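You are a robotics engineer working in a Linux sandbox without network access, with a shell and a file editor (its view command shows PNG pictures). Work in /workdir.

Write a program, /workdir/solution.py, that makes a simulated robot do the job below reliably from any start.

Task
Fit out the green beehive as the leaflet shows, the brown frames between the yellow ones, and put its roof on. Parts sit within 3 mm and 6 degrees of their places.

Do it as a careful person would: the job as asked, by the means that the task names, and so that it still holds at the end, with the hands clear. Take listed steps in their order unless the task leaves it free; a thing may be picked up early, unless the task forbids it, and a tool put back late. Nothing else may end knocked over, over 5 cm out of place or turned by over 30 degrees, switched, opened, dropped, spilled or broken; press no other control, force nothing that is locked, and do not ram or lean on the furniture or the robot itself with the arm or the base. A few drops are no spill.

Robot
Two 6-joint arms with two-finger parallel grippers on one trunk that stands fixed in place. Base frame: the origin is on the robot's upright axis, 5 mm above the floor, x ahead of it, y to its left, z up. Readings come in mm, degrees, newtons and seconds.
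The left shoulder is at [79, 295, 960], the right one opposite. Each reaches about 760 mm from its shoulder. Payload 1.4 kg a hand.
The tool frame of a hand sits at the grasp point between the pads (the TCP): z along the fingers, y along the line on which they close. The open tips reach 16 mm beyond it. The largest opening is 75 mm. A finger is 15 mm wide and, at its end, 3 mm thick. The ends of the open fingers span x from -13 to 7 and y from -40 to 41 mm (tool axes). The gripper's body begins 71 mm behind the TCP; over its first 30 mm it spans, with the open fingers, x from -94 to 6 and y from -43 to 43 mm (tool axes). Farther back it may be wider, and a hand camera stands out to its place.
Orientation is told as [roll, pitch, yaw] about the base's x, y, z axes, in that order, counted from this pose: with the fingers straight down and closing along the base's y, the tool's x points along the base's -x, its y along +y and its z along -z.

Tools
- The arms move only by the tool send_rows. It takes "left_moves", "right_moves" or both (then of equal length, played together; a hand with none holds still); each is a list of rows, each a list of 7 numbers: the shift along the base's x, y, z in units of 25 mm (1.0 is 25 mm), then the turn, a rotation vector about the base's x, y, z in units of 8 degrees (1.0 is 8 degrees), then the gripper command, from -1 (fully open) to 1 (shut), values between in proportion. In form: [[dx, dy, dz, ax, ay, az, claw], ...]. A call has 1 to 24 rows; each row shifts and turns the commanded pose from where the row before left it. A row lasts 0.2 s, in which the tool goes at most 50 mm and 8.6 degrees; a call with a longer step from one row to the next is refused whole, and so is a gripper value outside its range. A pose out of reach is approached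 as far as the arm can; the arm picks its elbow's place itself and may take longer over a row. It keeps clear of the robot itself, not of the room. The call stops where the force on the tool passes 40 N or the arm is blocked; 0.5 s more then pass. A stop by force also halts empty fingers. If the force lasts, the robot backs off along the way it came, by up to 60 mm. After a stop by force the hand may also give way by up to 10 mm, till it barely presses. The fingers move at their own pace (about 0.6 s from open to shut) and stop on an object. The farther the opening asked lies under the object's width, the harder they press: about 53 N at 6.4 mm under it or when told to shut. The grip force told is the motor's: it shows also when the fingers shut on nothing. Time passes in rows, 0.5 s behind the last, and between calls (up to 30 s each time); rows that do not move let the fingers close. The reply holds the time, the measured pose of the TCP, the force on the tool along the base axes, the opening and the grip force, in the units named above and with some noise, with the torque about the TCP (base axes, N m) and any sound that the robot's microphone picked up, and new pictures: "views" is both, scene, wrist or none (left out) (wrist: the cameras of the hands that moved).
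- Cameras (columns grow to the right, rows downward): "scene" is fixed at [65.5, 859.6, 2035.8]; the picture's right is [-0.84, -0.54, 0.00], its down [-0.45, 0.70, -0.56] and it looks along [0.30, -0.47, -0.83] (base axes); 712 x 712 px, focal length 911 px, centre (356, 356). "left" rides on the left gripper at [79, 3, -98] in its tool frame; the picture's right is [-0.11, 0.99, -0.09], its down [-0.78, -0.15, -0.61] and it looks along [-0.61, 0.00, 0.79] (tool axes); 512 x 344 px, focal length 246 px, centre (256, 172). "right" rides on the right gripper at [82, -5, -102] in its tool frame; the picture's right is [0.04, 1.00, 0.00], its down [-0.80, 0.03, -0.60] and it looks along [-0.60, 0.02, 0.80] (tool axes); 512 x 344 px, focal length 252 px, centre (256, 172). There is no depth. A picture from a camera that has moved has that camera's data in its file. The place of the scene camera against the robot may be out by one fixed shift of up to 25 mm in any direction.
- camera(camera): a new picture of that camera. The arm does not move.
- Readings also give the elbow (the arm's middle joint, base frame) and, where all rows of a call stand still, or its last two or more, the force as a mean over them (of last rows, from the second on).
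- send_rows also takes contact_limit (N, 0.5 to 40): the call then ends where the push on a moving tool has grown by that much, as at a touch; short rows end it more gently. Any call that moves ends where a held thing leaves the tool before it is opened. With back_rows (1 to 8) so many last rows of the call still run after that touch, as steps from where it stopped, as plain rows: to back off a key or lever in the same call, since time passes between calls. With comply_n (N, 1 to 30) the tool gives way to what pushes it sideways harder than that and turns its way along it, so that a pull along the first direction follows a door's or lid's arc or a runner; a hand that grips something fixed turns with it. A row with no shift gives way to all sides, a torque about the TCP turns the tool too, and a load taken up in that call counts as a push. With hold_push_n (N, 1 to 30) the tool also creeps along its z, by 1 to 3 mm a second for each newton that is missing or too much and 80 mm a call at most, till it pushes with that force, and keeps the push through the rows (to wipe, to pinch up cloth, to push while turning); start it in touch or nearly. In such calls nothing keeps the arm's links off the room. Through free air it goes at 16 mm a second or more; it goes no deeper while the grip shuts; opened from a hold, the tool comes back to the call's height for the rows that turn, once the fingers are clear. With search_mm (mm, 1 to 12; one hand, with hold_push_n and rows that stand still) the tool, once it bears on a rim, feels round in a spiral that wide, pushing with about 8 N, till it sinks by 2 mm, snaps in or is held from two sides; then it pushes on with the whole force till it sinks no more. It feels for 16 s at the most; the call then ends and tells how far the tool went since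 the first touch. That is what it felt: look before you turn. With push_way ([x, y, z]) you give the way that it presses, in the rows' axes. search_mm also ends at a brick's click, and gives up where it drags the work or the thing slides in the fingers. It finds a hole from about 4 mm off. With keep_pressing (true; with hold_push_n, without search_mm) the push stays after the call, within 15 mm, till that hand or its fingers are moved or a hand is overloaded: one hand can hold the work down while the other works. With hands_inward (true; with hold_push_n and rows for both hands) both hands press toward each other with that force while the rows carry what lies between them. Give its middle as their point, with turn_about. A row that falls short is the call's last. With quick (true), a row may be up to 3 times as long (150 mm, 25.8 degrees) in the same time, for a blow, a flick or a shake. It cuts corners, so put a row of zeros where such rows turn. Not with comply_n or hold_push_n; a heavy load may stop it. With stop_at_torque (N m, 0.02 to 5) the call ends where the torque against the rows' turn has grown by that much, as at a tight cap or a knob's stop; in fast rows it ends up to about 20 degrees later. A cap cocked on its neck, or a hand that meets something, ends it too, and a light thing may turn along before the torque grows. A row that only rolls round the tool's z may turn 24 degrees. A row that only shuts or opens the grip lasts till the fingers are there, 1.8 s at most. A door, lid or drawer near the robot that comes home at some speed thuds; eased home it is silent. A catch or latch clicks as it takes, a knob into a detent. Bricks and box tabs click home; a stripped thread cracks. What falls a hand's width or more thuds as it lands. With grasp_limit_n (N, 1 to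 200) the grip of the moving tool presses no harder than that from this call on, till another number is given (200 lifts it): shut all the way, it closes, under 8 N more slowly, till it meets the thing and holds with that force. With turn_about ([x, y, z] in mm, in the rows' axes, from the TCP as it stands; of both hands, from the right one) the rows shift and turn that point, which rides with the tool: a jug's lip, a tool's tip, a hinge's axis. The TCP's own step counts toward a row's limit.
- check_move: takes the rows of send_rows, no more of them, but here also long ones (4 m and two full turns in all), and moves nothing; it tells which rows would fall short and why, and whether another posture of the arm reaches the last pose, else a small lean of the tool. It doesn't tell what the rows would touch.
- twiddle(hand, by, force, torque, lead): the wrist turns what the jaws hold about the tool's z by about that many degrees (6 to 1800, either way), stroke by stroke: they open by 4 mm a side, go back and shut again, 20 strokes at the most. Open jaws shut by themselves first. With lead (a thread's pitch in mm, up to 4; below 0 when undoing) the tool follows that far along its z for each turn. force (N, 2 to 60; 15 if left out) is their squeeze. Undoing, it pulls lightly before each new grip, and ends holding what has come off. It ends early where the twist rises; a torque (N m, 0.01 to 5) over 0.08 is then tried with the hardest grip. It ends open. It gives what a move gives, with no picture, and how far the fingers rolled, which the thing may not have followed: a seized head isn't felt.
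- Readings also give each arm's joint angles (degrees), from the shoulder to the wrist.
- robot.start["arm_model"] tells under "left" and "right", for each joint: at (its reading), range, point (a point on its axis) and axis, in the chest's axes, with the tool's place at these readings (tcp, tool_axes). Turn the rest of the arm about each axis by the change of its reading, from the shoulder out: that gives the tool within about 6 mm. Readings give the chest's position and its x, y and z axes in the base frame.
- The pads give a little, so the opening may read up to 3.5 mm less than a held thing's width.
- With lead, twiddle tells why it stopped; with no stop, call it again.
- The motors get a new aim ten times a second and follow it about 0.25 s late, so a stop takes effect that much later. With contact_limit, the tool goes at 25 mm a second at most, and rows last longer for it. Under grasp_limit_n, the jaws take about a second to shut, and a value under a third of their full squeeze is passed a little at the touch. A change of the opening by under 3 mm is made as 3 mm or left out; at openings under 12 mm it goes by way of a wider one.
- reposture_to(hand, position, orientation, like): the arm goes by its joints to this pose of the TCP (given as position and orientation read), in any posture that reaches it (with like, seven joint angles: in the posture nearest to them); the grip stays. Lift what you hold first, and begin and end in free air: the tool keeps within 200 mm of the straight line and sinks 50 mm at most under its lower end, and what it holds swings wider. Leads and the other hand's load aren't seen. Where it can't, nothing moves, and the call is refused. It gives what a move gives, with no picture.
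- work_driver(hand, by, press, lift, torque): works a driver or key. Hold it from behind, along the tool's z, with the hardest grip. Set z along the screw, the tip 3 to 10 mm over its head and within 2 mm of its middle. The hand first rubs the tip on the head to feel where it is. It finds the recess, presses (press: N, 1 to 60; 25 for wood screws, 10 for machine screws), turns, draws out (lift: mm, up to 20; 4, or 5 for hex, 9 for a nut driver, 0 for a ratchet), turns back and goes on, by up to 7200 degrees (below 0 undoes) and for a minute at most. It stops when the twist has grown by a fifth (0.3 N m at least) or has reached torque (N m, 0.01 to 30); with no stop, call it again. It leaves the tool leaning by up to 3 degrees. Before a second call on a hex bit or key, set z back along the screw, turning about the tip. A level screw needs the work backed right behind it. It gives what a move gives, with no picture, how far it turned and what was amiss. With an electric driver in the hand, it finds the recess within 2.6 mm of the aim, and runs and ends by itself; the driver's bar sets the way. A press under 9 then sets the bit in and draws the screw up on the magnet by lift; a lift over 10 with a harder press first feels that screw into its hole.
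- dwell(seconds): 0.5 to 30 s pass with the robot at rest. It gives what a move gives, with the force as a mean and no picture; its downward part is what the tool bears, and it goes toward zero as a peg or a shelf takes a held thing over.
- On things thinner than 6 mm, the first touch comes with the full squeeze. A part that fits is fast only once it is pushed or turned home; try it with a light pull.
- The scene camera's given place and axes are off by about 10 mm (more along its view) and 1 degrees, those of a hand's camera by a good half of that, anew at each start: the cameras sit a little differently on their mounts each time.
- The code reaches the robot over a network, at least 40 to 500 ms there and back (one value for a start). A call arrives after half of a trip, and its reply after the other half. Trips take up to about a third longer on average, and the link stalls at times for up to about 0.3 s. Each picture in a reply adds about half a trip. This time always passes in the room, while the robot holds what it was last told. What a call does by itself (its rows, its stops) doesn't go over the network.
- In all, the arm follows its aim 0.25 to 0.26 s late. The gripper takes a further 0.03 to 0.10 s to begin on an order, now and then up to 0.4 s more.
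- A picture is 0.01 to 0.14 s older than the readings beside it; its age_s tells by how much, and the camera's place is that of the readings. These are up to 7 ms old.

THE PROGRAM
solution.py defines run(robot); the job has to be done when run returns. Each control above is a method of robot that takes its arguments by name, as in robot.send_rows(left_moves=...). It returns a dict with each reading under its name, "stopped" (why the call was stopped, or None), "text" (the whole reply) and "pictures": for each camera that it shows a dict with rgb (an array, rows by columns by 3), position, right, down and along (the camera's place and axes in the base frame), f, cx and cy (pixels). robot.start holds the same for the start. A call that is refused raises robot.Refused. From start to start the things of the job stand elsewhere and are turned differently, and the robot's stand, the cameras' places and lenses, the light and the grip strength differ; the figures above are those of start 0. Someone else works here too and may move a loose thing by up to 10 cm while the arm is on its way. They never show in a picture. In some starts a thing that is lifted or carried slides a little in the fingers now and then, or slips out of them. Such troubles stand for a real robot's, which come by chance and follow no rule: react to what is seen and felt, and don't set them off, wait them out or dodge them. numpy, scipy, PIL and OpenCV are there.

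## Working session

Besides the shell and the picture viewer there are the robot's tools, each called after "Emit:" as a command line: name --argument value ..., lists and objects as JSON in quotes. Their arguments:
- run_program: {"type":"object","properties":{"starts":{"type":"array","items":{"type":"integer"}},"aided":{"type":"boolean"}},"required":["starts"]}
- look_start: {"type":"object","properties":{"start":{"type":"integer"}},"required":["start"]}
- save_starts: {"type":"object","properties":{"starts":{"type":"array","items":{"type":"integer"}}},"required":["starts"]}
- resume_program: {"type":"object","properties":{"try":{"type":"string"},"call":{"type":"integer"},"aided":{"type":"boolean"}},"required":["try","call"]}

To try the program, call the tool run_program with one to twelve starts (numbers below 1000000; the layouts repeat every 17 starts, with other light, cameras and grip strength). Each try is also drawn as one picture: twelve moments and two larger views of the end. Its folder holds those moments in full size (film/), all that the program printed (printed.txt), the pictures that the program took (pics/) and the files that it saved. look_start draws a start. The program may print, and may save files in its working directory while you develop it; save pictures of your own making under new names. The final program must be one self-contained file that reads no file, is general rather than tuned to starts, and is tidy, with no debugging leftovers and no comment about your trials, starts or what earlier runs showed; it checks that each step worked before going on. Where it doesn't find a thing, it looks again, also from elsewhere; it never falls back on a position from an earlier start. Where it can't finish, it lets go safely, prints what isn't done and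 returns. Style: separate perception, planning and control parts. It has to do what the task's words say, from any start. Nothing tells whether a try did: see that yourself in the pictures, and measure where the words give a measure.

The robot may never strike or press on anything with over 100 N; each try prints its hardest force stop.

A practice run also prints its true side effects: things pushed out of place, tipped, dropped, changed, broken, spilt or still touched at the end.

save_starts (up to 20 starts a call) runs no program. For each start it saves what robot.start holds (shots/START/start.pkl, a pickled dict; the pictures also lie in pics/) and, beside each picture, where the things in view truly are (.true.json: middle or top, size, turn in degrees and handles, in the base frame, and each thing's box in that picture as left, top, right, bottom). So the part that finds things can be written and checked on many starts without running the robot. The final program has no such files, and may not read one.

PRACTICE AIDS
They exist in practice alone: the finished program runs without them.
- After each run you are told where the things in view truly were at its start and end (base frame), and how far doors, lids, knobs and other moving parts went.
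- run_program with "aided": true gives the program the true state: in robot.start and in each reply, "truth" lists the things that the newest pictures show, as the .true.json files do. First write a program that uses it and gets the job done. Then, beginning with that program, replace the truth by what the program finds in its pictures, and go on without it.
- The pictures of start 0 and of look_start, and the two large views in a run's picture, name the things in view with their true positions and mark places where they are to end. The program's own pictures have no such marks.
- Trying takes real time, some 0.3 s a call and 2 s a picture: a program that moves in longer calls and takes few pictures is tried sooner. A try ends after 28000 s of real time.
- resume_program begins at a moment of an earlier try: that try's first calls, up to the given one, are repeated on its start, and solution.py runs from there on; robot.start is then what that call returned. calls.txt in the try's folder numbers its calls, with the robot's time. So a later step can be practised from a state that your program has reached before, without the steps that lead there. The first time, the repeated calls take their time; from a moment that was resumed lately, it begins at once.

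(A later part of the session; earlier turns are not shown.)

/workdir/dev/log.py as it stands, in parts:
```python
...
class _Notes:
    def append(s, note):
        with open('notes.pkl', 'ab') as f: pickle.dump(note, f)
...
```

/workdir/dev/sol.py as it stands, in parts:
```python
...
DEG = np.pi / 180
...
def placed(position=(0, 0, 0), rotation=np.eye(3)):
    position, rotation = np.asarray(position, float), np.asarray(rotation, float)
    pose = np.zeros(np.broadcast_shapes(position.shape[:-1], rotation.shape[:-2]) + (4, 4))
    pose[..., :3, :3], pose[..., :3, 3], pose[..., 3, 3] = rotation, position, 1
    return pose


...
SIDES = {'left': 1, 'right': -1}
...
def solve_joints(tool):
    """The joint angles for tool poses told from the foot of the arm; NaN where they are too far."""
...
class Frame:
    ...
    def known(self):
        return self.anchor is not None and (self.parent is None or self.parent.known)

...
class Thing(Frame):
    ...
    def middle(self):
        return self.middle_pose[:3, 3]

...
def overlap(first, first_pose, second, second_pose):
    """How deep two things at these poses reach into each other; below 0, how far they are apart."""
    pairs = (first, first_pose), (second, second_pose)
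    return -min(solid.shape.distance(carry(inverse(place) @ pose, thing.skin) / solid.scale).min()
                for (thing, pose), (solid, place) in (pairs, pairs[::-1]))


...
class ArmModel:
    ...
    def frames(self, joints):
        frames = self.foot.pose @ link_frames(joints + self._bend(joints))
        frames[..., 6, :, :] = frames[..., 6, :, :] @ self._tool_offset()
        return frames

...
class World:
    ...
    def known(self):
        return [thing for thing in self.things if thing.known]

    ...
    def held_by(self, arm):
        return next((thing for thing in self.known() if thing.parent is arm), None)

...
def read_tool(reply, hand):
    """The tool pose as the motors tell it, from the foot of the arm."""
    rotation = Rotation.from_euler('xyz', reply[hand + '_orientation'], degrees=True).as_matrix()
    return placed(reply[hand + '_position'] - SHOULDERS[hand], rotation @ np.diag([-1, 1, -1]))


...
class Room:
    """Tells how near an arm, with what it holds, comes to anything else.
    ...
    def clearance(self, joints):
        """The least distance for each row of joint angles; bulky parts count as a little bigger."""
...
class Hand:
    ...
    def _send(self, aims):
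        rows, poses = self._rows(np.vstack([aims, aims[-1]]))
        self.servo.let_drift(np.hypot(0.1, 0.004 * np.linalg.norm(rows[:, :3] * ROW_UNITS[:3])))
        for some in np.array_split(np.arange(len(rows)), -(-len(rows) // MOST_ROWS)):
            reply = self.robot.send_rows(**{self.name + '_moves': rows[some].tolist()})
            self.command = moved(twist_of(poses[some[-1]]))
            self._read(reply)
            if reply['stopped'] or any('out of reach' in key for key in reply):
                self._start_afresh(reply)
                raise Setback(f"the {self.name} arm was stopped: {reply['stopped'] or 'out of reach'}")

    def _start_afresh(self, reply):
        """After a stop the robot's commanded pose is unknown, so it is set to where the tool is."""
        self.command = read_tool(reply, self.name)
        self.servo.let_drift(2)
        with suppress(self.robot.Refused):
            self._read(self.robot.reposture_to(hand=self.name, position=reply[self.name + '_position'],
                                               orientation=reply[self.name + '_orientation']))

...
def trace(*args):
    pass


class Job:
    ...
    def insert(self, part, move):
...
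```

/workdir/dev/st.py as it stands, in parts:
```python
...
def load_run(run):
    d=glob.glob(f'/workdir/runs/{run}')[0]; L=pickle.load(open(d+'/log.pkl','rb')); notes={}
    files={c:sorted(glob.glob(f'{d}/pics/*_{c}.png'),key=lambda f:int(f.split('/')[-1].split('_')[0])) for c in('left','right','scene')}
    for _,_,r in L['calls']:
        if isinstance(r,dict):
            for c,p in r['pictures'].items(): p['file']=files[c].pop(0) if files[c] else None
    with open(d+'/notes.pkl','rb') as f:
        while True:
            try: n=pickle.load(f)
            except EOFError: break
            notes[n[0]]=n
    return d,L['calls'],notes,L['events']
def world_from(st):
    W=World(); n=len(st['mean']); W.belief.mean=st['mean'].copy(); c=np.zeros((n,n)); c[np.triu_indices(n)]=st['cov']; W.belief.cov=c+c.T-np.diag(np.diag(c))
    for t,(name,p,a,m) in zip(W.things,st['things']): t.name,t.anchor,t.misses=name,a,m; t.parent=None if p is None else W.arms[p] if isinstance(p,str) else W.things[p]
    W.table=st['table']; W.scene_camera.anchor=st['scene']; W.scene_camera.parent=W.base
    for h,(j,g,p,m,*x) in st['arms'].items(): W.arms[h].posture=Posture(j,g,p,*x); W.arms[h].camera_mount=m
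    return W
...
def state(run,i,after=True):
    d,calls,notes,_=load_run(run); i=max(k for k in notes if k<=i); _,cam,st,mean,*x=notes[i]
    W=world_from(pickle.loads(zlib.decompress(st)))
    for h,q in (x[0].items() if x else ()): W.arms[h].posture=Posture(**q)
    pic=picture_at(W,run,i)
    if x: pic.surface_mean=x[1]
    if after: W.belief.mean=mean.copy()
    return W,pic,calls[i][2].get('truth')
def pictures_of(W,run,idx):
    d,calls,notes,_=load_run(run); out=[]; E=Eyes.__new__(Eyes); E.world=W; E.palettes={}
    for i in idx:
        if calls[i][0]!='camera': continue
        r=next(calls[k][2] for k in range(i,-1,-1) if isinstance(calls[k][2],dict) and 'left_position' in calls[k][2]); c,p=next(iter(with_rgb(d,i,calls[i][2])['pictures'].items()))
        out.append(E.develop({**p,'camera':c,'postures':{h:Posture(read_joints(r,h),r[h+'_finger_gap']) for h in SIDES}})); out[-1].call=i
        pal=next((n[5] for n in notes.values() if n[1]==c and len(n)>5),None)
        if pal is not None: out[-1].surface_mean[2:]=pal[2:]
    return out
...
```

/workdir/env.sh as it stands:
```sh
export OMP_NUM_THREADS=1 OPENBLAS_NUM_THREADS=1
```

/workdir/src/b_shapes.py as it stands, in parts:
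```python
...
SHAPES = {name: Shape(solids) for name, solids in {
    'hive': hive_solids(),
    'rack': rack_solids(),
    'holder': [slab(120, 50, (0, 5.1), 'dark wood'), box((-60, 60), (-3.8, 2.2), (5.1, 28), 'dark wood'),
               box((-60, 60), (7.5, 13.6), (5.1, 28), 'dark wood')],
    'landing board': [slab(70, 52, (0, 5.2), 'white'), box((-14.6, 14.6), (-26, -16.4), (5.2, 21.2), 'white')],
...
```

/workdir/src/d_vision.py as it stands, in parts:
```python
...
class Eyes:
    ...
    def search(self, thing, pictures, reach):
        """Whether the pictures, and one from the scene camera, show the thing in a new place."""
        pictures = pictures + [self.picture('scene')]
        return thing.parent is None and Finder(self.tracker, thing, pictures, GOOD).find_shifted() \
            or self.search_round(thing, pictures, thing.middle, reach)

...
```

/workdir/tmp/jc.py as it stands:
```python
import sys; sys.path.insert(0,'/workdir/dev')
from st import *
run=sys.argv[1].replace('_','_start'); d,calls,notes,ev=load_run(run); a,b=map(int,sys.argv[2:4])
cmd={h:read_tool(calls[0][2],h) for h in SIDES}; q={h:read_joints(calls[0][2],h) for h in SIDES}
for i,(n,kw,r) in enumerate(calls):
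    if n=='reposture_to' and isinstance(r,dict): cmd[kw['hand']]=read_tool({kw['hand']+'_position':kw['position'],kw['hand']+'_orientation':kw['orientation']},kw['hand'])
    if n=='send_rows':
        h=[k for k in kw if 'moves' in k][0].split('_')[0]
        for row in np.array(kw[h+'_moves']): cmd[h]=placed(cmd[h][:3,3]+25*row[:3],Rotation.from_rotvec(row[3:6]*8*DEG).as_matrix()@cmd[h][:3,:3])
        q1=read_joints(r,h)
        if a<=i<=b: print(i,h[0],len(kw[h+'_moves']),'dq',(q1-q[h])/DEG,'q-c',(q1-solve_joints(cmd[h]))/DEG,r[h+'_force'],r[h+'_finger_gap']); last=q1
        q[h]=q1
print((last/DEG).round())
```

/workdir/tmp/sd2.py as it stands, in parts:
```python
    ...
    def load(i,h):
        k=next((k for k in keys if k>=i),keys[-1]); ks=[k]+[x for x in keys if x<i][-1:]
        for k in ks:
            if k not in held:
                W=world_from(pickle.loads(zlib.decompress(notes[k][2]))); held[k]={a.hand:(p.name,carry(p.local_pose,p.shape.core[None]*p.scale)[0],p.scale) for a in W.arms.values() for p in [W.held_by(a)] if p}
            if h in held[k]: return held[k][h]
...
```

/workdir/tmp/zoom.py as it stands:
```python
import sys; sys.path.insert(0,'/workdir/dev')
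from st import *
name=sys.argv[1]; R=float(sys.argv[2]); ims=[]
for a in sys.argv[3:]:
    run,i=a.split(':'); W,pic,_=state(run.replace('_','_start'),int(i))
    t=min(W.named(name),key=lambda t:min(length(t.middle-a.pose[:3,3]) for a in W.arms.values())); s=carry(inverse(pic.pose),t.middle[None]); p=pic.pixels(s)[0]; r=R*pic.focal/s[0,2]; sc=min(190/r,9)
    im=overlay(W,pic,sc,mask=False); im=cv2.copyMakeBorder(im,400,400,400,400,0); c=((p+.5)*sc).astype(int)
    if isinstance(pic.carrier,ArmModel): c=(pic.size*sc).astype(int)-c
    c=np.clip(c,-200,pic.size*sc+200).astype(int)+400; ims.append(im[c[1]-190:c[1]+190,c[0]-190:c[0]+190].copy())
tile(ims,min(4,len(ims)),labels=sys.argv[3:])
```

```bash
cd /workdir; . ./env.sh; python - <<'E'
import sys; sys.path.insert(0,'/workdir/dev')
from st import *
dz={90:90,91:88,92:95,93:97,94:96,95:92,96:96,97:98,98:88,99:89,100:84,101:85}
for s,v in dz.items():
    d,calls,notes,ev=load_run(f'021_start{s}'); i=max(notes); W=world_from(pickle.loads(zlib.decompress(notes[i][2]))); W.belief.mean=notes[i][3]
    h=W['hive']; print(s,round(h.scale,3),v,round((131.8+SHAPES['roof'].middle[2]-SHAPES['hive'].middle[2])*h.scale,1),round((W['roof'].middle-h.middle)[2],1)); load_run.cache_clear()
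E
grep -n "'roof'\|'crown board'\|'feed bung'\|'cell plug'\|def plug\|def bung" -A5 src/b_shapes.py | head -60; tmp/t 021_97 918 1067 110 | grep -v "lined\|hover"
```

```text
90 0.988 90 89.8 89.6
91 0.97 88 88.2 87.9
92 1.046 95 95.0 95.0
93 1.072 97 97.4 97.1
94 1.051 96 95.5 95.0
95 1.013 92 92.1 92.1
96 1.055 96 95.9 95.6
97 1.043 98 94.8 95.6
98 0.966 88 87.9 87.7
99 0.977 89 88.8 88.4
100 0.925 84 84.1 83.7
101 0.934 85 84.9 84.6
216:    'crown board': [slab(229.5, 124.3, (0, 7.5), 'board'), slab(43.5, 15.3, (7.5, 25.2), 'pale'),
217-                    post(31.9, (0, 7.5), 'board', FEED_HOLE, HOLE), post(22.9, (0, 7.5), 'board', CELL_HOLE, HOLE)],
218:    'feed bung': [post(39.6, (8.4, 23.8), 'red'), post(29.8, (0, 8.4), 'red')],
219:    'cell plug': [post(30.7, (8.4, 23.6), 'orange'), post(21, (0, 8.4), 'orange')],
220:    'roof': [slab(98.7, 16, (39.5, 60.7), 'handle'), slab(261.6, 156.6, (33.5, 39.5), 'lid'),
221-             slab(262, 156.8, (0, 33.5), 'green')],
222-}.items()}
918 sought cell plug 0.06/65 True [493. -89. 13.]
918 MOVE ('cell plug', 'l-44 w32 [0.0 0.0 21.9]', 13.1, 'seat')
930 shifted? cell plug 2 False [0. 0. 0.]
935 before grasp [3.6 -0.8 1.5 0.7 0.2 -0.1] gap 37.0 cell :51/26
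938 lifted [1.3 -0.0 -0.0 -0.5 -0.2 -0.5] gap 30.5 cell :47/28
945 lookout [33. 55. 31. 55. 33. 32.]
950 SETBACK the cell plug is not where it was
959 examine 0.53/112 0.38/133
960 sought crown board 0.38/133 False [539. 79. 154.]
969 examine 0.71/335 0.66/360
969 sought crown board 0.66/360 True [539. 79. 154.]
977 sought cell plug 0.42/71 False [528. 139. 308.]
977 MOVE ('cell plug', 'l-45 w32 [-0.7 0.4 26.3]', 1.7, 'seat')
983 lookout [48. 31. 77. 17. -4. 20.]
999 stroke [0.8 -0.4 9.8] [-2.7 -1.1 0.6] max 10.7 hive:88/131,85/160 cell :26/16,23/18
1002 home 2.5 [0.6 0.1 9.7] [-0.3 -1.8 0.0] max 10.4 hive:88/130,86/154 cell :21/17,21/18
1005 home 6 [0.2 0.1 9.6] [-0.2 -1.8 0.1] max 10.3 hive:88/130,86/162 cell :28/17,23/16
1008 home 11 [-1.0 0.7 8.4] [-0.3 -1.5 0.2] max 9.0 hive:87/131,85/160 cell :25/12,23/12
1011 home 18 [-0.8 0.6 7.7] [-0.1 -1.1 0.2] max 8.1 hive:88/133,87/152 cell :22/18,27/16
1014 home 27 [-0.7 0.2 6.8] [-0.5 -1.2 0.0] max 7.3 hive:88/133,87/153 cell :30/14,22/13
1022 stroke [0.3 0.2 7.7] [-0.2 0.4 -0.3] max 7.8 hive:88/131,87/152 cell :30/13,20/13
1025 home 2.5 [-0.7 0.3 6.9] [-0.5 -1.2 -0.0] max 7.4 hive:88/132,86/157 cell :26/13,19/11
1028 home 6 [-1.3 -0.6 6.9] [-0.5 -0.8 0.1] max 7.3 hive:88/131,87/149 cell :32/13,14/15
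1031 home 11 [-1.1 -0.7 6.7] [-0.6 -1.1 0.1] max 7.2 hive:88/133,86/154 cell :32/14,18/13
1034 home 18 [-1.3 -0.5 6.4] [-0.5 -1.1 0.1] max 6.9 hive:88/132,86/156 cell :32/14,20/14
1037 home 27 [-1.5 -0.3 6.4] [-0.5 -1.1 0.4] max 6.8 hive:87/132,86/156 cell :22/14,21/14
1040 home 2.5 [-1.5 -0.2 6.7] [0.1 -0.6 0.2] max 6.9 hive:87/131,87/150 cell :28/14,12/12
1043 home 6 [-1.6 -0.0 6.4] [-0.6 -0.8 0.1] max 6.7 hive:88/130,87/150 cell :27/13,18/13
1046 home 11 [-1.7 -0.0 6.2] [-0.4 -1.1 0.2] max 6.6 hive:88/132,86/157 cell :25/13,14/13
1049 home 18 [-1.7 -0.3 6.0] [-0.3 -1.5 0.4] max 6.6 hive:88/134,86/158 cell :22/13,16/13
1052 home 27 [-1.9 -0.2 6.2] [-0.3 -0.9 0.3] max 6.5 hive:87/131,86/157 cell :31/13,16/12
1057 examine 0.32/54 0.31/60
1057 SEATED cell plug [0.9 -0.8 -0.0 0.1 0.2 -0.0] hive:88/115,85/170 crown:82/61,73/88 cell :42/27,20/33
1067 MOVE ('roof', 'l40 w17 [0.0 0.0 54.8]', 1.8, 'seat')
```

```bash
cd /workdir; . ./env.sh; python tmp/zoom.py 'cell plug' 36 021_97:900 021_97:913 021_97:917 021_97:932 021_97:938 021_97:950 021_97:1002 021_97:1057
```

```text
(no output)
```

View /workdir/tmp/a.png

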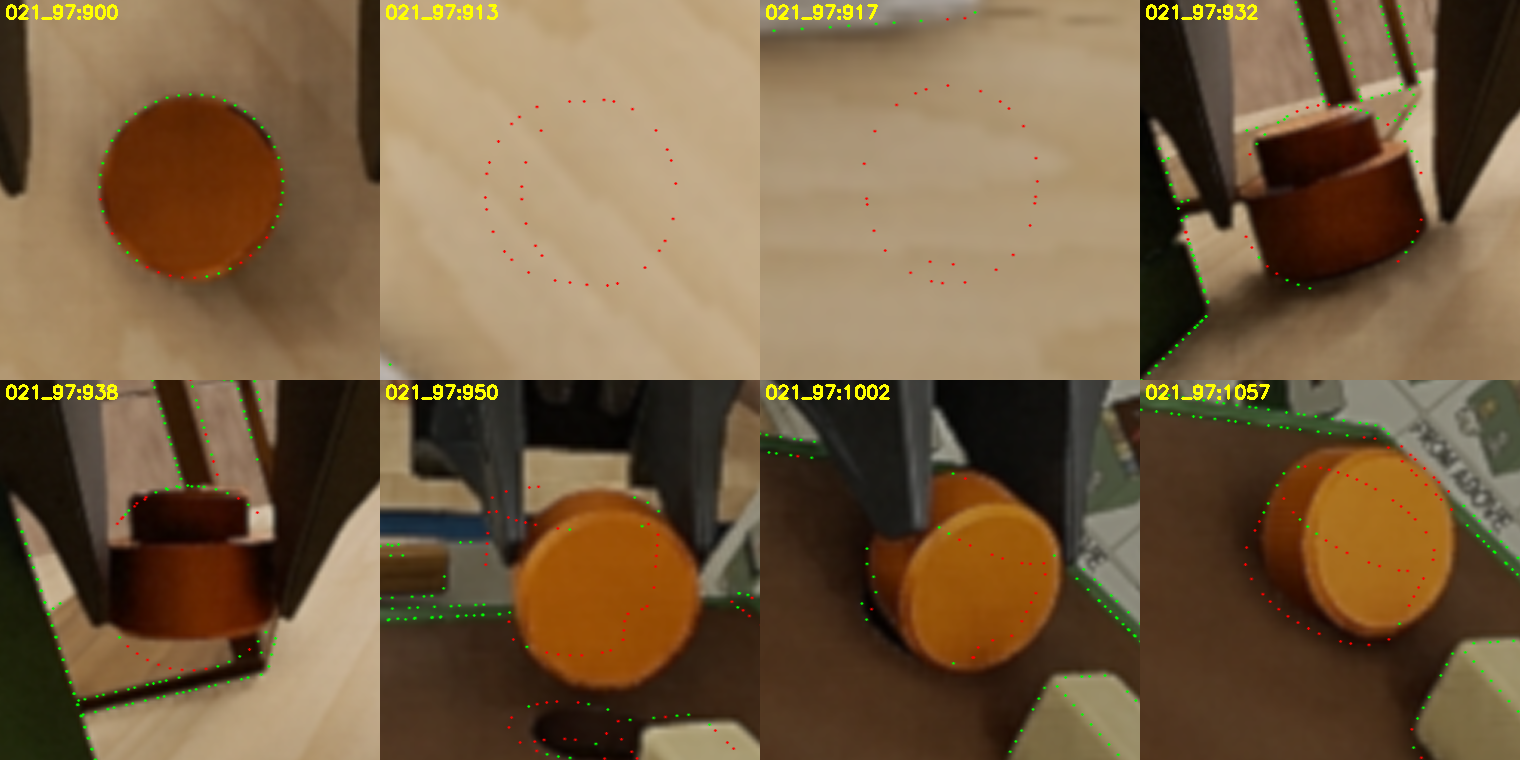

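```bash
cd /workdir; . ./env.sh; tmp/ev 021_99 880 | grep -v "sought\|slide"; echo; tmp/ev 021_100 0 | awk '$1>560 || /SETBACK/' | cut -c1-90
```

```text
883 SEATED feed bung [0.1 -0.3 -0.2 0.5 -0.0 0.0]
883 MOVE ('roof', 'l60 w16 [14.6 0.0 51.2]', 6.0, 'seat')
899 HEARD/STOPPED None stopped in row 8 (left hand): the held thing left the tool
900 SETBACK the left arm was stopped: stopped in row 8 (left hand): the held thing left the tool
919 MOVE ('roof', 'l60 w16 [14.6 0.0 51.3]', 7.1, 'seat')
1038 SETBACK the roof does not go in
1056 SEATED feed bung [-0.1 -0.1 -0.3 0.2 -0.1 0.0]
1056 MOVE ('roof', 'l65 w18 [14.3 -0.0 51.1]', 6.3, 'seat')
1113 SEATED roof [-0.5 -0.5 -0.1 -0.0 -0.0 0.0]

96 SETBACK the landing board does not go home
573 MOVE ('brood frame', 'l52 w17 [0.0 -16.4 93.5]', 1.8, 'seat')
610 SETBACK the brood frame hangs askew
610 MOVE ('brood frame', 'l61 w17 [1.8 -15.3 95.1]', 7.4, 'seat')
665 SETBACK the brood frame is not where it was
671 sought brood frame 0.77/296 True [589. -49. 202.]
671 MOVE ('brood frame', 'l52 w17 [-0.0 -17.0 93.8]', 5.8, 'seat')
705 SEATED brood frame [0.2 -0.0 -0.1 0.0 0.1 0.1]
717 sought float 0.60/61 False [ 488. -125. 84.]
727 sought float 0.66/125 True [ 488. -124. 84.]
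727 SEATED float [-0.1 -0.2 -0.1 0.3 -0.1 -0.7]
737 sought brood frame 0.68/222 True [589. -48. 74.]
737 SEATED brood frame [-1.5 -0.7 0.2 -0.1 0.3 -0.1]
737 MOVE ('honey frame', 'r56 w16 [0.0 30.6 93.7]', 9.8, 'l48 w16 [0.0 -16.7 93.7]')
777 MOVE ('honey frame', 'l48 w17 [-0.0 -16.7 93.9]', 1.7, 'seat')
805 SETBACK the honey frame is not where it was
812 sought honey frame 0.80/363 True [541. -89. 198.]
812 MOVE ('honey frame', 'l48 w17 [-0.1 -17.1 94.1]', 2.7, 'seat')
865 SEATED honey frame [-0.5 0.7 0.0 -0.1 0.1 -0.0]
874 sought float 0.52/39 False [ 488. -124. 84.]
884 sought float 0.57/123 False [ 488. -125. 84.]
884 SEATED float [-0.7 -0.4 -0.1 0.0 0.5 -0.2]
893 sought honey frame 0.63/231 True [539. -85. 74.]
893 SEATED honey frame [-2.1 -0.8 0.3 -0.1 0.1 -0.3]
893 MOVE ('honey frame', 'r56 w16 [0.0 30.6 93.7]', 15.0, 'l52 w16 [0.0 -16.7 93.7]')
933 MOVE ('honey frame', 'l52 w17 [-0.1 -16.1 92.3]', 12.5, 'seat')
991 SEATED honey frame [-0.1 0.2 -0.1 0.0 0.0 -0.3]
1010 sought landing board 0.82/60 True [533. 22. 17.]
1010 SEATED landing board [-0.3 -0.1 0.2 -0.2 0.0 0.1]
1018 sought entrance slide 0.76/66 True [540. 12. 47.]
1018 SEATED entrance slide [0.0 -0.1 -0.1 0.1 0.1 0.1]
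1026 sought vent slide 0.76/55 True [460. -46. 48.]
1026 SEATED vent slide [0.1 -0.0 0.0 0.0 0.2 -0.1]
1034 sought brood frame 0.54/207 False [590. -47. 74.]
1043 sought brood frame 0.64/418 True [590. -47. 74.]
1043 SEATED brood frame [-0.9 -0.2 0.2 -0.0 0.2 -0.1]
1043 MOVE ('crown board', 'l48 w40 [0.0 0.0 18.0]', 7.2, 'seat')
1062 shifted? rack 2 True [35. 56. -0.]
1063 SETBACK the rack has been moved
1079 sought landing board 0.82/63 True [537. 24. 17.]
1079 SEATED landing board [-0.3 -0.1 0.1 -0.2 0.0 0.1]
1086 sought entrance slide 0.70/33 True [544. 15. 48.]
1086 SEATED entrance slide [0.2 -0.1 -0.0 0.1 0.1 0.5]
1095 sought vent slide 0.73/63 True [467. -45. 48.]
1095 SEATED vent slide [-0.1 -0.6 0.1 0.4 0.1 -0.1]
1102 sought feeder 0.74/90 True [ 498. -120. 84.]
1102 SEATED feeder [-0.5 -0.3 0.1 0.0 -0.2 0.0]
1110 sought excluder 0.61/212 False [527. -97. 69.]
1119 sought excluder 0.64/238 True [527. -97. 69.]
1119 SEATED excluder [0.0 0.2 0.0 -0.0 0.3 -0.1]
1128 sought brood frame 0.55/229 False [572. -60. 74.]
1138 sought brood frame 0.57/246 False [572. -60. 74.]
1138 SEATED brood frame [-0.8 -0.9 0.1 0.0 0.2 -0.0]
1148 sought brood frame 0.60/231 False [597. -41. 74.]
1158 sought brood frame 0.62/248 False [597. -41. 74.]
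1158 SEATED brood frame [-0.6 -0.5 0.1 -0.0 0.2 -0.1]
1169 sought honey frame 0.62/204 True [548. -80. 74.]
1169 SEATED honey frame [-1.3 -0.4 0.3 0.0 0.3 0.4]
1176 sought honey frame 0.78/211 True [622. -21. 74.]
1176 SEATED honey frame [-1.4 -0.5 0.3 -0.0 0.2 -0.2]
1176 MOVE ('crown board', 'l48 w41 [0.0 1.2 18.0]', 2.3, 'seat')
1228 SEATED crown board [-0.1 0.2 0.2 0.1 0.0 -0.1]
1228 MOVE ('feed bung', 'r-12 w36 [0.0 0.0 19.4]', 0.9, 'seat')
1272 SEATED feed bung [-0.0 -0.2 -0.2 -0.1 -0.3 0.0]
1272 MOVE ('cell plug', 'r36 w28 [0.0 -0.0 19.4]', 3.0, 'seat')
1338 SEATED cell plug [-0.2 0.4 0.2 -1.7 0.8 0.0]
1357 sought landing board 0.85/96 True [537. 25. 17.]
1357 SEATED landing board [-0.0 -0.3 0.1 -0.1 -0.0 0.4]
1364 sought entrance slide 0.80/87 True [545. 15. 47.]
1364 SEATED entrance slide [0.1 0.1 -0.0 0.4 0.2 0.2]
1364 MOVE ('roof', 'l56 w15 [0.0 0.0 48.5]', 9.3, 'table')
1387 HEARD/STOPPED None stopped in row 6 (left hand): the held thing left the tool
1388 SETBACK the left arm was stopped: stopped in row 6 (left hand): the held thing left t
1409 sought entrance slide 0.78/88 True [544. 15. 48.]
1409 SEATED entrance slide [0.4 0.1 -0.0 0.4 0.1 0.3]
1419 sought vent slide 0.74/56 True [468. -45. 47.]
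1419 SEATED vent slide [0.1 -0.5 -0.0 0.2 0.1 -0.6]
1425 sought feed bung 0.74/128 True [ 517. -142. 135.]
1425 SEATED feed bung [-0.0 0.0 -0.0 -0.1 -0.5 0.0]
1431 sought roof 0.81/596 True [ 298. -257. 28.]
1431 MOVE ('roof', 'r32 w15 [0.0 0.0 48.5]', 0.7, 'seat')
1444 HEARD/STOPPED None stopped in row 7 (right hand): the held thing left the tool
1445 SETBACK the right arm was stopped: stopped in row 7 (right hand): the held thing left
1461 sought landing board 0.83/60 True [537. 24. 17.]
1461 SEATED landing board [0.2 -0.2 0.1 -0.3 -0.1 -0.1]
1467 sought entrance slide 0.80/78 True [545. 15. 48.]
1467 SEATED entrance slide [0.4 0.1 -0.0 0.2 0.1 -0.0]
1476 sought roof 0.81/663 True [ 308. -256. 28.]
1476 MOVE ('roof', 'r32 w15 [0.0 -0.0 48.6]', 0.7, 'seat')
1512 SEATED roof [-0.7 -0.3 -0.3 -0.2 0.1 0.1]
1532 sought landing board 0.84/70 True [537. 25. 17.]
1532 SEATED landing board [0.1 -0.0 0.2 -0.2 -0.0 0.0]
1539 sought entrance slide 0.77/39 True [545. 15. 48.]
1539 SEATED entrance slide [0.2 -0.0 0.0 0.0 0.0 0.3]
```

View /workdir/runs/021_start100/film.png

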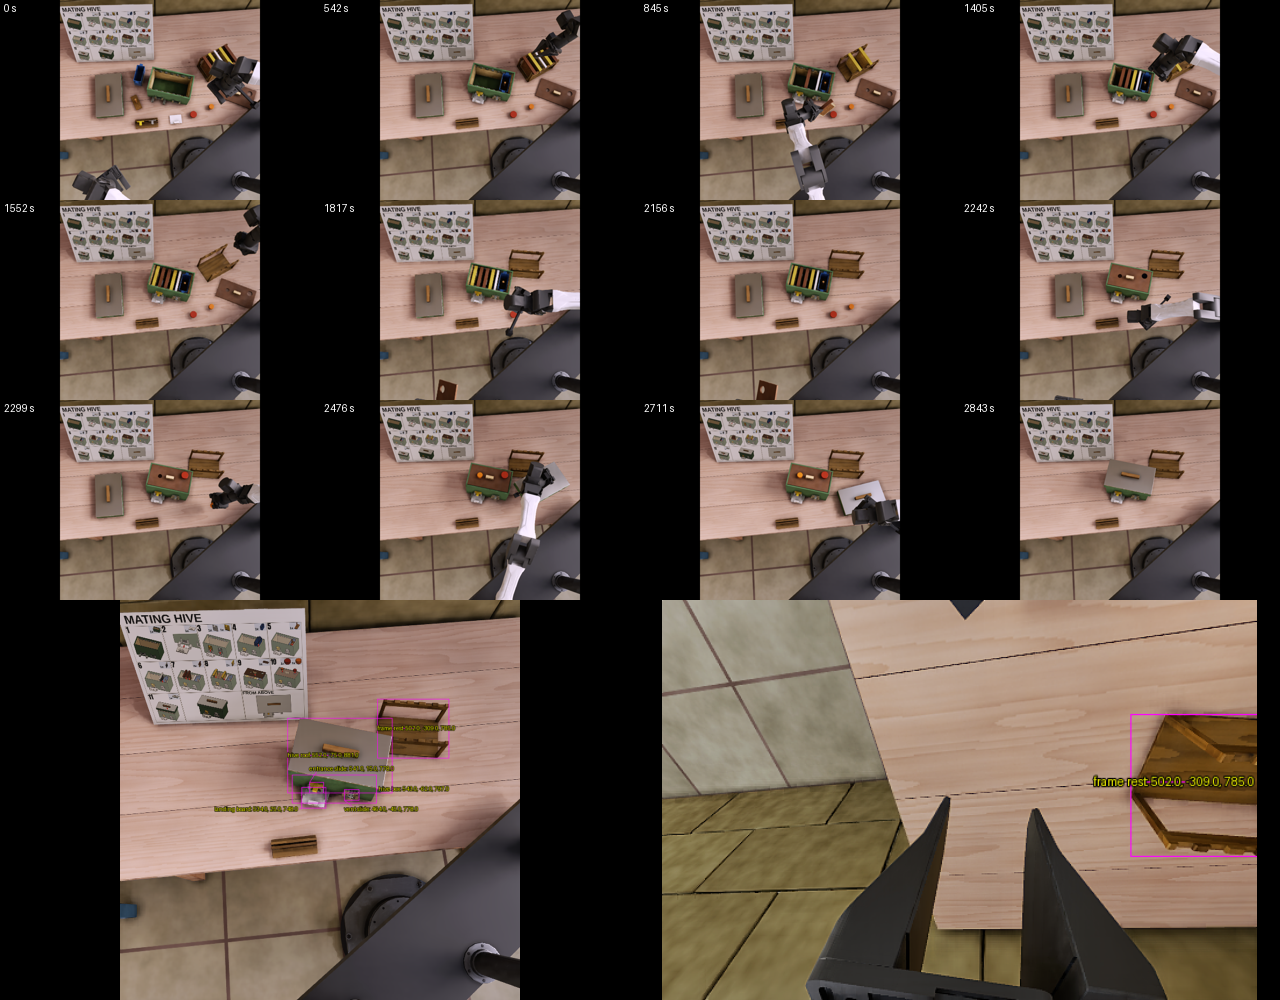

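```bash
cd /workdir; . ./env.sh; tmp/t 021_100 1043 1063 150; python tmp/jc.py 021_100 1043 1063; python - <<'E'
import sys; sys.path.insert(0,'/workdir/dev')
from st import *
d,calls,notes,ev=load_run('021_start100')
print([ (i,c[1]['camera'][0]) for i,c in enumerate(calls) if c[0]=='camera' and 1043<i<1065])
ims=[]
for i,c in enumerate(calls):
    if c[0]=='camera' and 1043<i<1064:
        p=next(iter(c[2]['pictures'].values())); im=cv2.imread(p['file'])
        ims.append(cv2.resize(im[100:444,200:712] if c[1]['camera']=='scene' else im[::-1,::-1],(384,258)))
        cv2.putText(ims[-1],str(i),(5,20),0,.7,(0,255,255),2)
ims+= [ims[0]*0]*(-len(ims)%4)
cv2.imwrite('/workdir/tmp/a.png',np.vstack([np.hstack(ims[k:k+4]) for k in range(0,len(ims),4)]))
E
```

```text
1043 examine 0.64/416 0.64/418
1043 sought brood frame 0.64/418 True [590. -47. 74.]
1043 SEATED brood frame [-0.9 -0.2 0.2 -0.0 0.2 -0.1] hive:73/323,80/376,84/430,84/369,82/316,81/240
1043 MOVE ('crown board', 'l48 w40 [0.0 0.0 18.0]', 7.2, 'seat')
1055 before grasp [0.5 -0.2 -0.4 0.2 -0.1 0.0] gap 45.1 crown:80/252
1058 lifted [0.8 0.1 -0.9 0.1 -0.0 -0.0] gap 40.3 crown:83/255
1062 shifted? rack 2 True [35. 56. -0.]
1063 SETBACK the rack has been moved
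1044 l 5 dq [ 0.06  0.05 -0.03  0.15  0.    0.1 ] q-c [-0.02 -0.32  0.51  0.07  0.14 -0.1 ] [-0.6, -0.4, -1.7] 45.1
1046 l 21 dq [-43.15  54.45 -50.55 -14.12  21.2  -48.63] q-c [ 0.16 -1.47  1.85 -0.05 -0.53  0.72] [-1.8, 3.3, 0.1] 45.1
1049 l 7 dq [ -8.06  16.3  -11.91  -3.52   6.08 -13.19] q-c [-0.05 -1.45  1.74 -0.34 -0.07  0.6 ] [-1.0, 4.1, 0.6] 45.1
1051 l 6 dq [ 0.34  4.53 -3.78 -0.49 -0.37 -0.1 ] q-c [-0.46 -1.45  1.72  0.01  0.83  0.71] [-1.5, 3.6, 0.2] 45.1
1053 l 6 dq [ 0.17  5.36 -6.12 -0.21 -0.29 -0.22] q-c [-0.41 -1.1   0.85 -0.38  0.65  0.63] [-0.5, 4.1, 0.7] 45.1
1055 l 2 dq [-0.06 -0.15  0.02  0.99  0.18  0.03] q-c [-0.27  0.89  0.27 -0.95  0.35  0.18] [0.0, -2.0, -0.1] 45.1
1056 l 5 dq [-0.    0.04  0.08 -0.2   0.01 -0.01] q-c [-0.25 -0.41  1.4  -0.93  0.3   0.16] [-0.7, 0.2, -0.2] 40.3
1057 l 8 dq [ 0.19 -4.2  -1.81  4.9  -0.01 -0.03] q-c [-0.38  1.49  1.44 -0.09  0.25  0.16] [1.2, -3.9, -1.6] 40.3
1060 l 15 dq [ 28.69 -25.72  21.84 -10.26 -22.   -22.06] q-c [-0.33  1.15  1.79  0.13  0.75  0.62] [2.5, -1.5, -0.7] 40.3
[-45.  50.  56.  12. -14. -11.]
[(1045, 's'), (1047, 'l'), (1048, 's'), (1050, 'l'), (1052, 'l'), (1054, 'l'), (1058, 'l'), (1059, 's'), (1061, 'l'), (1062, 's'), (1063, 's')]
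```

View /workdir/tmp/a.png

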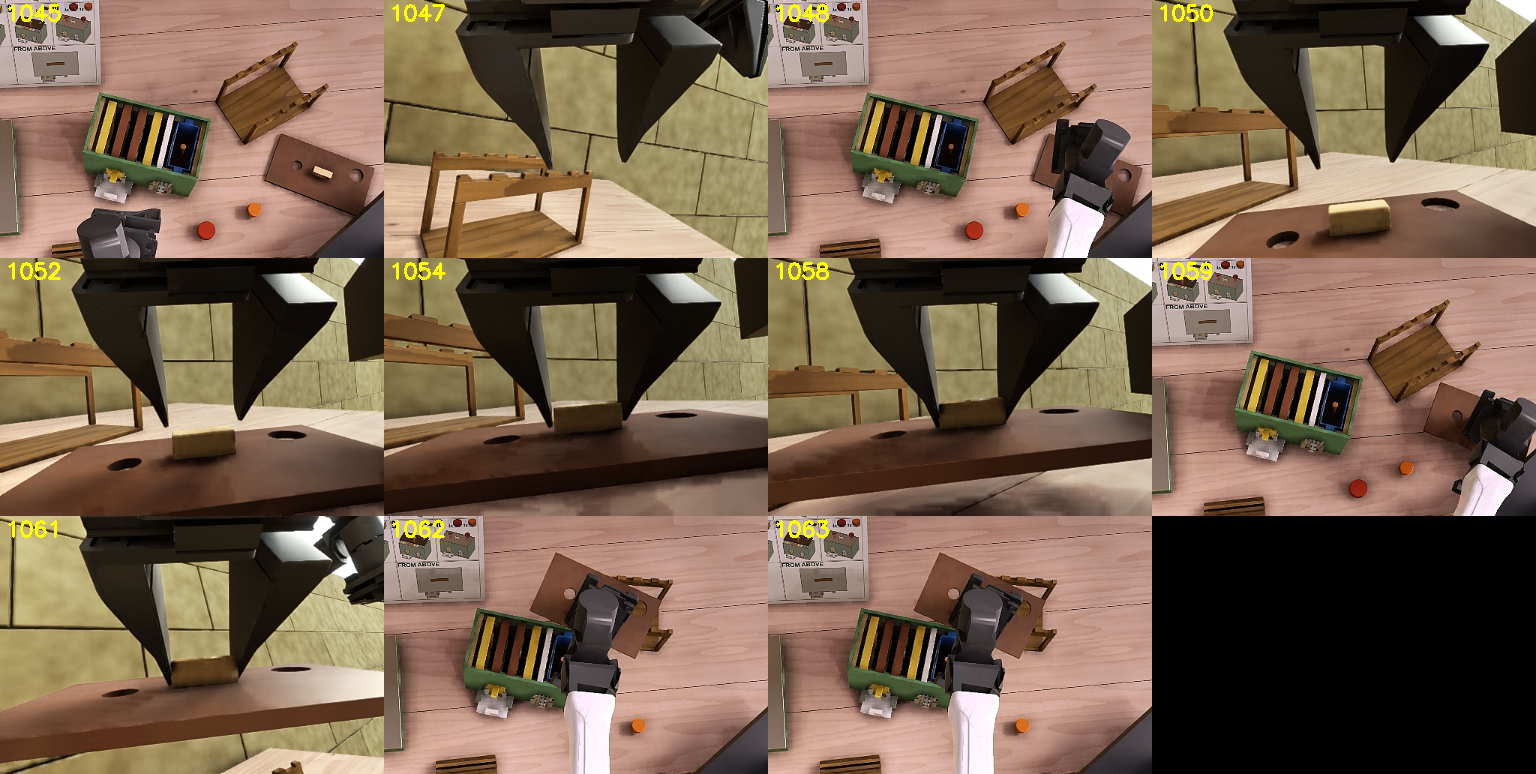

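```bash
cd /workdir; . ./env.sh; cat > tmp/pc.py <<'E'
# clearance along the commanded rows of a call: run call
import sys; sys.path.insert(0,'/workdir/dev')
from st import *
run=sys.argv[1].replace('_','_start'); d,calls,notes,ev=load_run(run); a=int(sys.argv[2])
cmd={h:read_tool(calls[0][2],h) for h in SIDES}
for i,(n,kw,r) in enumerate(calls[:a+1]):
    if n=='reposture_to' and isinstance(r,dict): cmd[kw['hand']]=read_tool({kw['hand']+'_position':kw['position'],kw['hand']+'_orientation':kw['orientation']},kw['hand'])
    if n=='send_rows':
        h=[k for k in kw if 'moves' in k][0].split('_')[0]; path=[]
        for row in np.array(kw[h+'_moves']): cmd[h]=placed(cmd[h][:3,3]+25*row[:3],Rotation.from_rotvec(row[3:6]*8*DEG).as_matrix()@cmd[h][:3,:3]); path.append(solve_joints(cmd[h]))
W,_,_=state(run,a); arm=W.arms[h]; load=W.held_by(arm); path=np.array(path)
print('skin',load and len(load.skin))
print('all',Room(W,arm,arm.posture.gap,load and (load,load.local_pose),in_transit=True).clearance(path).round())
print('arm',Room(W,arm,arm.posture.gap,poses={load:None}).clearance(path).round())
poses=arm.frames(path)[:,6]@load.local_pose
for t in W.known():
    if t is not load:
        o=[-overlap(load,p,t,t.pose) for p in poses]
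        if min(o)<40: print(t.name,np.round(o))
print(poses[:,:3,3].round().T)
E
python tmp/pc.py 021_100 1060; grep -n "skin" src/*.py | head -20
```

```text
skin 154
all [-15.  -3.  -2.  -1.  10.  14.  18.  22.  25.  29.  32.  34.  35.  36.  36.]
arm [33. 40. 40. 40. 40. 40. 40. 40. 40. 40. 40. 40. 40. 40. 40.]
hive [161. 149. 130. 106.  76.  44.  23.  41.  59.  74.  85.  93.  99. 100. 100.]
rack [  9.  -4.  -3.  -4.  11.  31.  50.  69.  87. 102. 115. 124. 131. 134. 134.]
[[ 284.  296.  313.  336.  361.  388.  415.  441.  465.  485.  501.  514.  521.  524.  524.]
 [-356. -353. -348. -340. -329. -315. -299. -282. -263. -245. -228. -214. -205. -202. -202.]
 [  72.   79.   90.  105.  122.  140.  159.  178.  196.  213.  227.  238.  245.  248.  248.]]
src/b_shapes.py:67:        self.skin = hull[np.unique(np.round(hull / 4), axis=0, return_index=True)[1]]
src/b_shapes.py:85:        planes = ConvexHull(self.skin - self.core).equations
src/c_belief.py:92:    def skin(self):
src/c_belief.py:93:        return self.shape.skin * self.scale
src/c_belief.py:124:    return -min(solid.shape.distance(carry(inverse(place) @ pose, thing.skin) / solid.scale).min()
src/c_belief.py:257:        lowest = carry(pose, thing.skin)[:, 2].min()
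src/c_belief.py:267:        for drop in np.arange(0, max(carry(thing.pose, thing.skin)[:, 2].min(), 1), 2):
src/d_vision.py:569:        rests = [placed(-carry(turn, thing.skin)[:, 2].min() * Z) @ turn for turn in thing.shape.rests()]
src/e_planning.py:27:        self.load = carry(load[1], load[0].skin) if load else None
src/e_planning.py:487:        low = carry(part.pose, part.skin)[:, 2].min()
```

```bash
cd /workdir; . ./env.sh; tmp/t 021_99 919 1113 100 | grep "lined\|stroke\|home\|look" | cut -c1-90; grep -n "from_things\|\.clearance" src/*.py dev/*.py | grep -v "^dev/sol" | cut -c1-110
```

```text
939 lookout [ 61. 6. 102. 40. -52. -51.]
949 lined [0. 0.3] [0.0 0.1 16.4] [-0.3 0.2 -0.0] max 17.1 
953 stroke [0.5 1.6 10.5] [0.7 -0.0 0.0] max 11.4 hive:-,79/14 roof:66/7,83/301
958 lined [ 0.3 -0.7] [0.3 -0.8 18.7] [0.2 -0.2 0.1] max 19.4 
962 stroke [1.6 0.8 11.2] [0.6 -0.1 0.2] max 12.1 hive:-,79/14 roof:-,83/297
971 lined [-0.4 -0.5] [-0.4 -0.6 17.6] [0.6 -0.0 -0.1] max 18.5 
975 stroke [0.7 2.3 9.3] [1.8 -0.1 -0.4] max 11.8 hive:-,78/13 roof:-,84/304
979 lined [-0.7 -1.6] [-0.5 -1.4 19.6] [0.0 -0.1 -0.1] max 20.0 
983 stroke [0.3 1.6 9.6] [1.5 -0.2 -0.2] max 11.9 hive:-,78/13 roof:-,84/306
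990 lined [-1.7 -3.2] [-1.5 -3.0 16.3] [0.1 0.3 0.1] max 17.1 
994 stroke [0.1 0.3 9.9] [1.5 -0.2 -0.0] max 12.2 hive:-,78/13 roof:-,84/306
1000 lined [-3.3 0. ] [-3.2 -0.1 17.4] [0.1 -0.0 -0.2] max 17.7 
1004 stroke [-2.0 3.1 10.7] [1.2 -0.3 -0.0] max 13.0 hive:-,79/14 roof:-,84/304
1013 lined [ 1.8 -2.9] [2.1 -2.6 18.4] [-0.5 -0.2 0.1] max 19.6 
1017 stroke [2.9 -0.6 11.3] [0.4 -0.2 0.0] max 12.1 hive:-,79/14 roof:-,83/303
1022 lined [ 3.8 -0.4] [4.2 0.1 18.8] [-0.1 0.0 -0.1] max 19.0 
1026 stroke [5.1 0.9 11.3] [0.4 -0.1 0.2] max 12.0 hive:-,80/16 roof:-,83/297
1033 lined [-5.8 -2.3] [-5.8 -2.4 17.9] [-0.2 0.2 0.1] max 18.5 
1037 stroke [-2.5 0.9 11.3] [1.1 -0.5 -0.2] max 14.0 hive:-,79/14 roof:-,84/306
1064 lookout [ 44. -14. 115. 31. -26. -62.]
1073 lined [-0.5 -0.6] [-0.3 -0.3 18.5] [0.3 0.2 -0.2] max 19.3 
1077 stroke [2.0 0.5 13.4] [0.6 -0.2 -0.3] max 14.6 hive:-,86/44 roof:-,84/245
1084 lined [-1.6 -0.8] [-1.3 -0.5 16.9] [-0.0 0.4 0.1] max 17.9 
1088 stroke [0.5 0.0 12.8] [0.2 -0.1 0.1] max 13.3 hive:-,87/45 roof:-,85/244
1092 lined [-0.6 0.7] [-0.6 0.6 16.2] [-0.2 0.1 0.1] max 16.6 
1096 stroke [1.3 3.2 12.9] [0.2 -0.2 0.3] max 13.5 hive:-,87/46 roof:-,85/240
1102 lined [-0.4 -1.6] [-0.4 -1.7 16.3] [-0.3 0.0 -0.0] max 16.7 
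1105 stroke [-0.2 -0.5 6.3] [-0.0 -0.1 0.0] max 6.5 hive:-,86/39 roof:-,86/254
1108 home None [0.1 -0.1 1.4] [0.1 -0.2 -0.0] max 2.0 hive:-,85/37 roof:-,86/246
src/e_planning.py:37:    def from_things(self, points, radii):
src/e_planning.py:51:        gaps = self.from_things(middles[:, UPPER_ARM_COUNT:], (radii + 4 * bulky)[UPPER_A
src/e_planning.py:56:            gaps = np.minimum(gaps, self.from_things(load, 0).min(1))
src/e_planning.py:80:        self.at_ends = np.minimum(room.clearance(self.ends), margin) - 2
src/e_planning.py:89:        return self.room.clearance(steps) >= np.minimum(needed, self.margin)
src/e_planning.py:439:        gaps = Room(self.world, arm, arm.posture.gap, (part, part.local_pose)).clearance
src/e_planning.py:496:            Room(self.world, grip.arm, gap, poses={part: None}).clearance(joints), initi
src/e_planning.py:506:            good = good[room.clearance(joints[good]) > margin]
src/e_planning.py:560:            gaps = room.clearance(joints[:, some].reshape(-1, 6)).reshape(len(joints), -
src/e_planning.py:654:            if room.clearance(joints).min() < 25:
```

```bash
cd /workdir; . ./env.sh; cat > tmp/lk.py <<'E'
import glob,re,sys,collections,numpy as np
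R=collections.defaultdict(list)
for f in sorted(sum((glob.glob(f'/workdir/runs/{a}_*/trace.txt') for a in sys.argv[1:]),[])):
    cur=None
    for l in open(f):
        if ' MOVE ' in l: cur=[l.split("'")[1],[],0]; R[cur[0]].append(cur)
        if cur and ' stroke ' in l:
            cur[2]+=1; m=re.search(r'hive:(\S+)',l)
            cur[1].append([int(x.split('/')[1]) if '/' in x else 0 for x in m.group(1).split(',')][-1])
for k,v in R.items():
    v=[(c[1][0],c[2]) for c in v if c[1]]; a=np.array(v)
    print(k[:9].ljust(9),'hive pts pct',np.percentile(a[:,0],(0,10,25,50)).round(),'strokes mean',a[:,1].mean().round(1),'max',a[:,1].max(), sorted(v)[:8] if k in('roof','crown board') else '')
E
python tmp/lk.py 019 020 021; sed -n '/^class Picture/,/^def find_palette/p' src/d_vision.py | head -62
```

```text
landing b hive pts pct [ 72. 158. 195. 240.] strokes mean 1.3 max 7 
entrance  hive pts pct [168. 192. 258. 294.] strokes mean 1.0 max 2 
vent slid hive pts pct [170. 218. 242. 279.] strokes mean 1.0 max 1 
feeder    hive pts pct [167. 184. 201. 263.] strokes mean 5.4 max 17 
float     hive pts pct [215. 225. 272. 367.] strokes mean 1.1 max 3 
excluder  hive pts pct [149. 186. 214. 256.] strokes mean 3.4 max 4 
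brood fra hive pts pct [134. 178. 202. 234.] strokes mean 3.5 max 11 
honey fra hive pts pct [100. 132. 151. 177.] strokes mean 3.5 max 12 
crown boa hive pts pct [ 57. 103. 121. 151.] strokes mean 2.2 max 7 [(57, 3), (98, 1), (99, 2), (102, 3), (106, 2), (110, 5), (113, 2), (117, 4)]
feed bung hive pts pct [ 76.  96. 138. 170.] strokes mean 1.1 max 3 
cell plug hive pts pct [110. 132. 154. 172.] strokes mean 1.1 max 2 
roof      hive pts pct [ 0.  6. 19. 42.] strokes mean 1.6 max 9 [(0, 1), (0, 1), (0, 1), (0, 1), (6, 1), (10, 1), (13, 1), (14, 9)]
class Picture:
    """A picture from a camera that sits at `mount` on `carrier`, an arm or a fixed frame."""

    def __init__(self, shot, carrier, mount, postures=None, palette=SURFACE_MEAN):
        self.colours = np.sqrt(cv2.GaussianBlur(np.asarray(shot['rgb'], np.float32) ** 2, (0, 0), 0.6)) / 255
        self.focal, self.centre = shot['f'], np.array([shot['cx'], shot['cy']]) - 0.5
        self.size = np.array(self.colours.shape[1::-1])
        self.carrier, self.mount, self.postures = carrier, mount, postures
        self.robot_depths = np.full(self.colours.shape[:2], 1e7, np.float32)
        self.surface_mean = palette.copy()

    @property
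    def pose(self):
        return self.carrier.pose @ self.mount

    def pixels(self, points):
        """Where points that are given in the camera's frame show."""
        return points[..., :2] / np.maximum(points[..., 2:], 1) * self.focal + self.centre

    def rays(self, pixels):
        return unit(np.c_[(pixels - self.centre) / self.focal, np.ones(len(pixels))])

    def shows(self, points):
        pixels = self.pixels(points)
        return (points[:, 2] > 30) & (pixels > 4).all(1) & (pixels < self.size - 5).all(1) \
            & (length(points) < self.depth_of_robot(pixels))

    def depth_of_robot(self, pixels):
        columns, rows = np.clip(pixels, 0, self.size - 1).astype(int).T
        return self.robot_depths[rows, columns]

    def sees(self, points, camera, scene):
        """Which points of the world nothing hides from the camera."""
        visible = self.shows(carry(inverse(camera), points))
        ways = points[visible] - camera[:3, 3]
        visible[visible] = cast_rays(camera[:3, 3], unit(ways), scene)[0] > length(ways) - 3
        return visible

    def looks_at(self, points, camera):
        columns, rows = np.round(self.pixels(carry(inverse(camera), points))).astype(int).T
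        return look_of(self.colours[rows, columns])

    def sample(self, pixels, manner=cv2.INTER_LINEAR):
        return cv2.remap(self.colours, pixels.astype(np.float32), None, manner, borderMode=cv2.BORDER_REPLICATE)

    def likeness(self, looks, surface):
        apart = (((looks - self.surface_mean[surface]) / SURFACE_SPREAD[surface]) ** 2).sum(-1)
        # The room and the robot count as table, so any colour is a little like it. Anything may lie in deep shade.
        anything = (surface == TABLE_SURFACE) | (looks[..., 0] < DEEP_SHADE)
        return 1 / np.square(np.square(1 + apart / 8)) + np.float32(0.06) * anything

    def rather(self, looks, surface, rival):
        """From 0 to 1: how much the looks are those of `surface` and not of `rival`."""
        own = self.likeness(looks, surface)
        return own / (own + 0.3 * self.likeness(looks, rival) + 0.04)

    def mark_robot(self, world):
        """Notes where the robot's own parts may show, and how near."""
        view, blocks = inverse(self.pose), [carry(world.base.pose, grid(*np.linspace(*TRUNK, 9).T))]
        for arm in world.arms.values():
            blocks += [carry(arm.pose, block) for block in gripper_blocks(arm.posture.gap)]
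            middles, radii = arm.balls(arm.posture.joints, arm.posture.gap)Traceback (most recent call last):
  File "/workdir/tmp/lk.py", line 12, in <module>
    print(k[:9].ljust(9),'hive pts pct',np.percentile(a[:,0],(0,10,25,50)).round(),'strokes mean',a[:,1].mean().round(1),'max',a[:,1].max(), sorted(v)[:8] if k in('roof','crown board') else '')
                                                      ~^^^^^
IndexError: too many indices for array: array is 1-dimensional, but 2 were indexed
```

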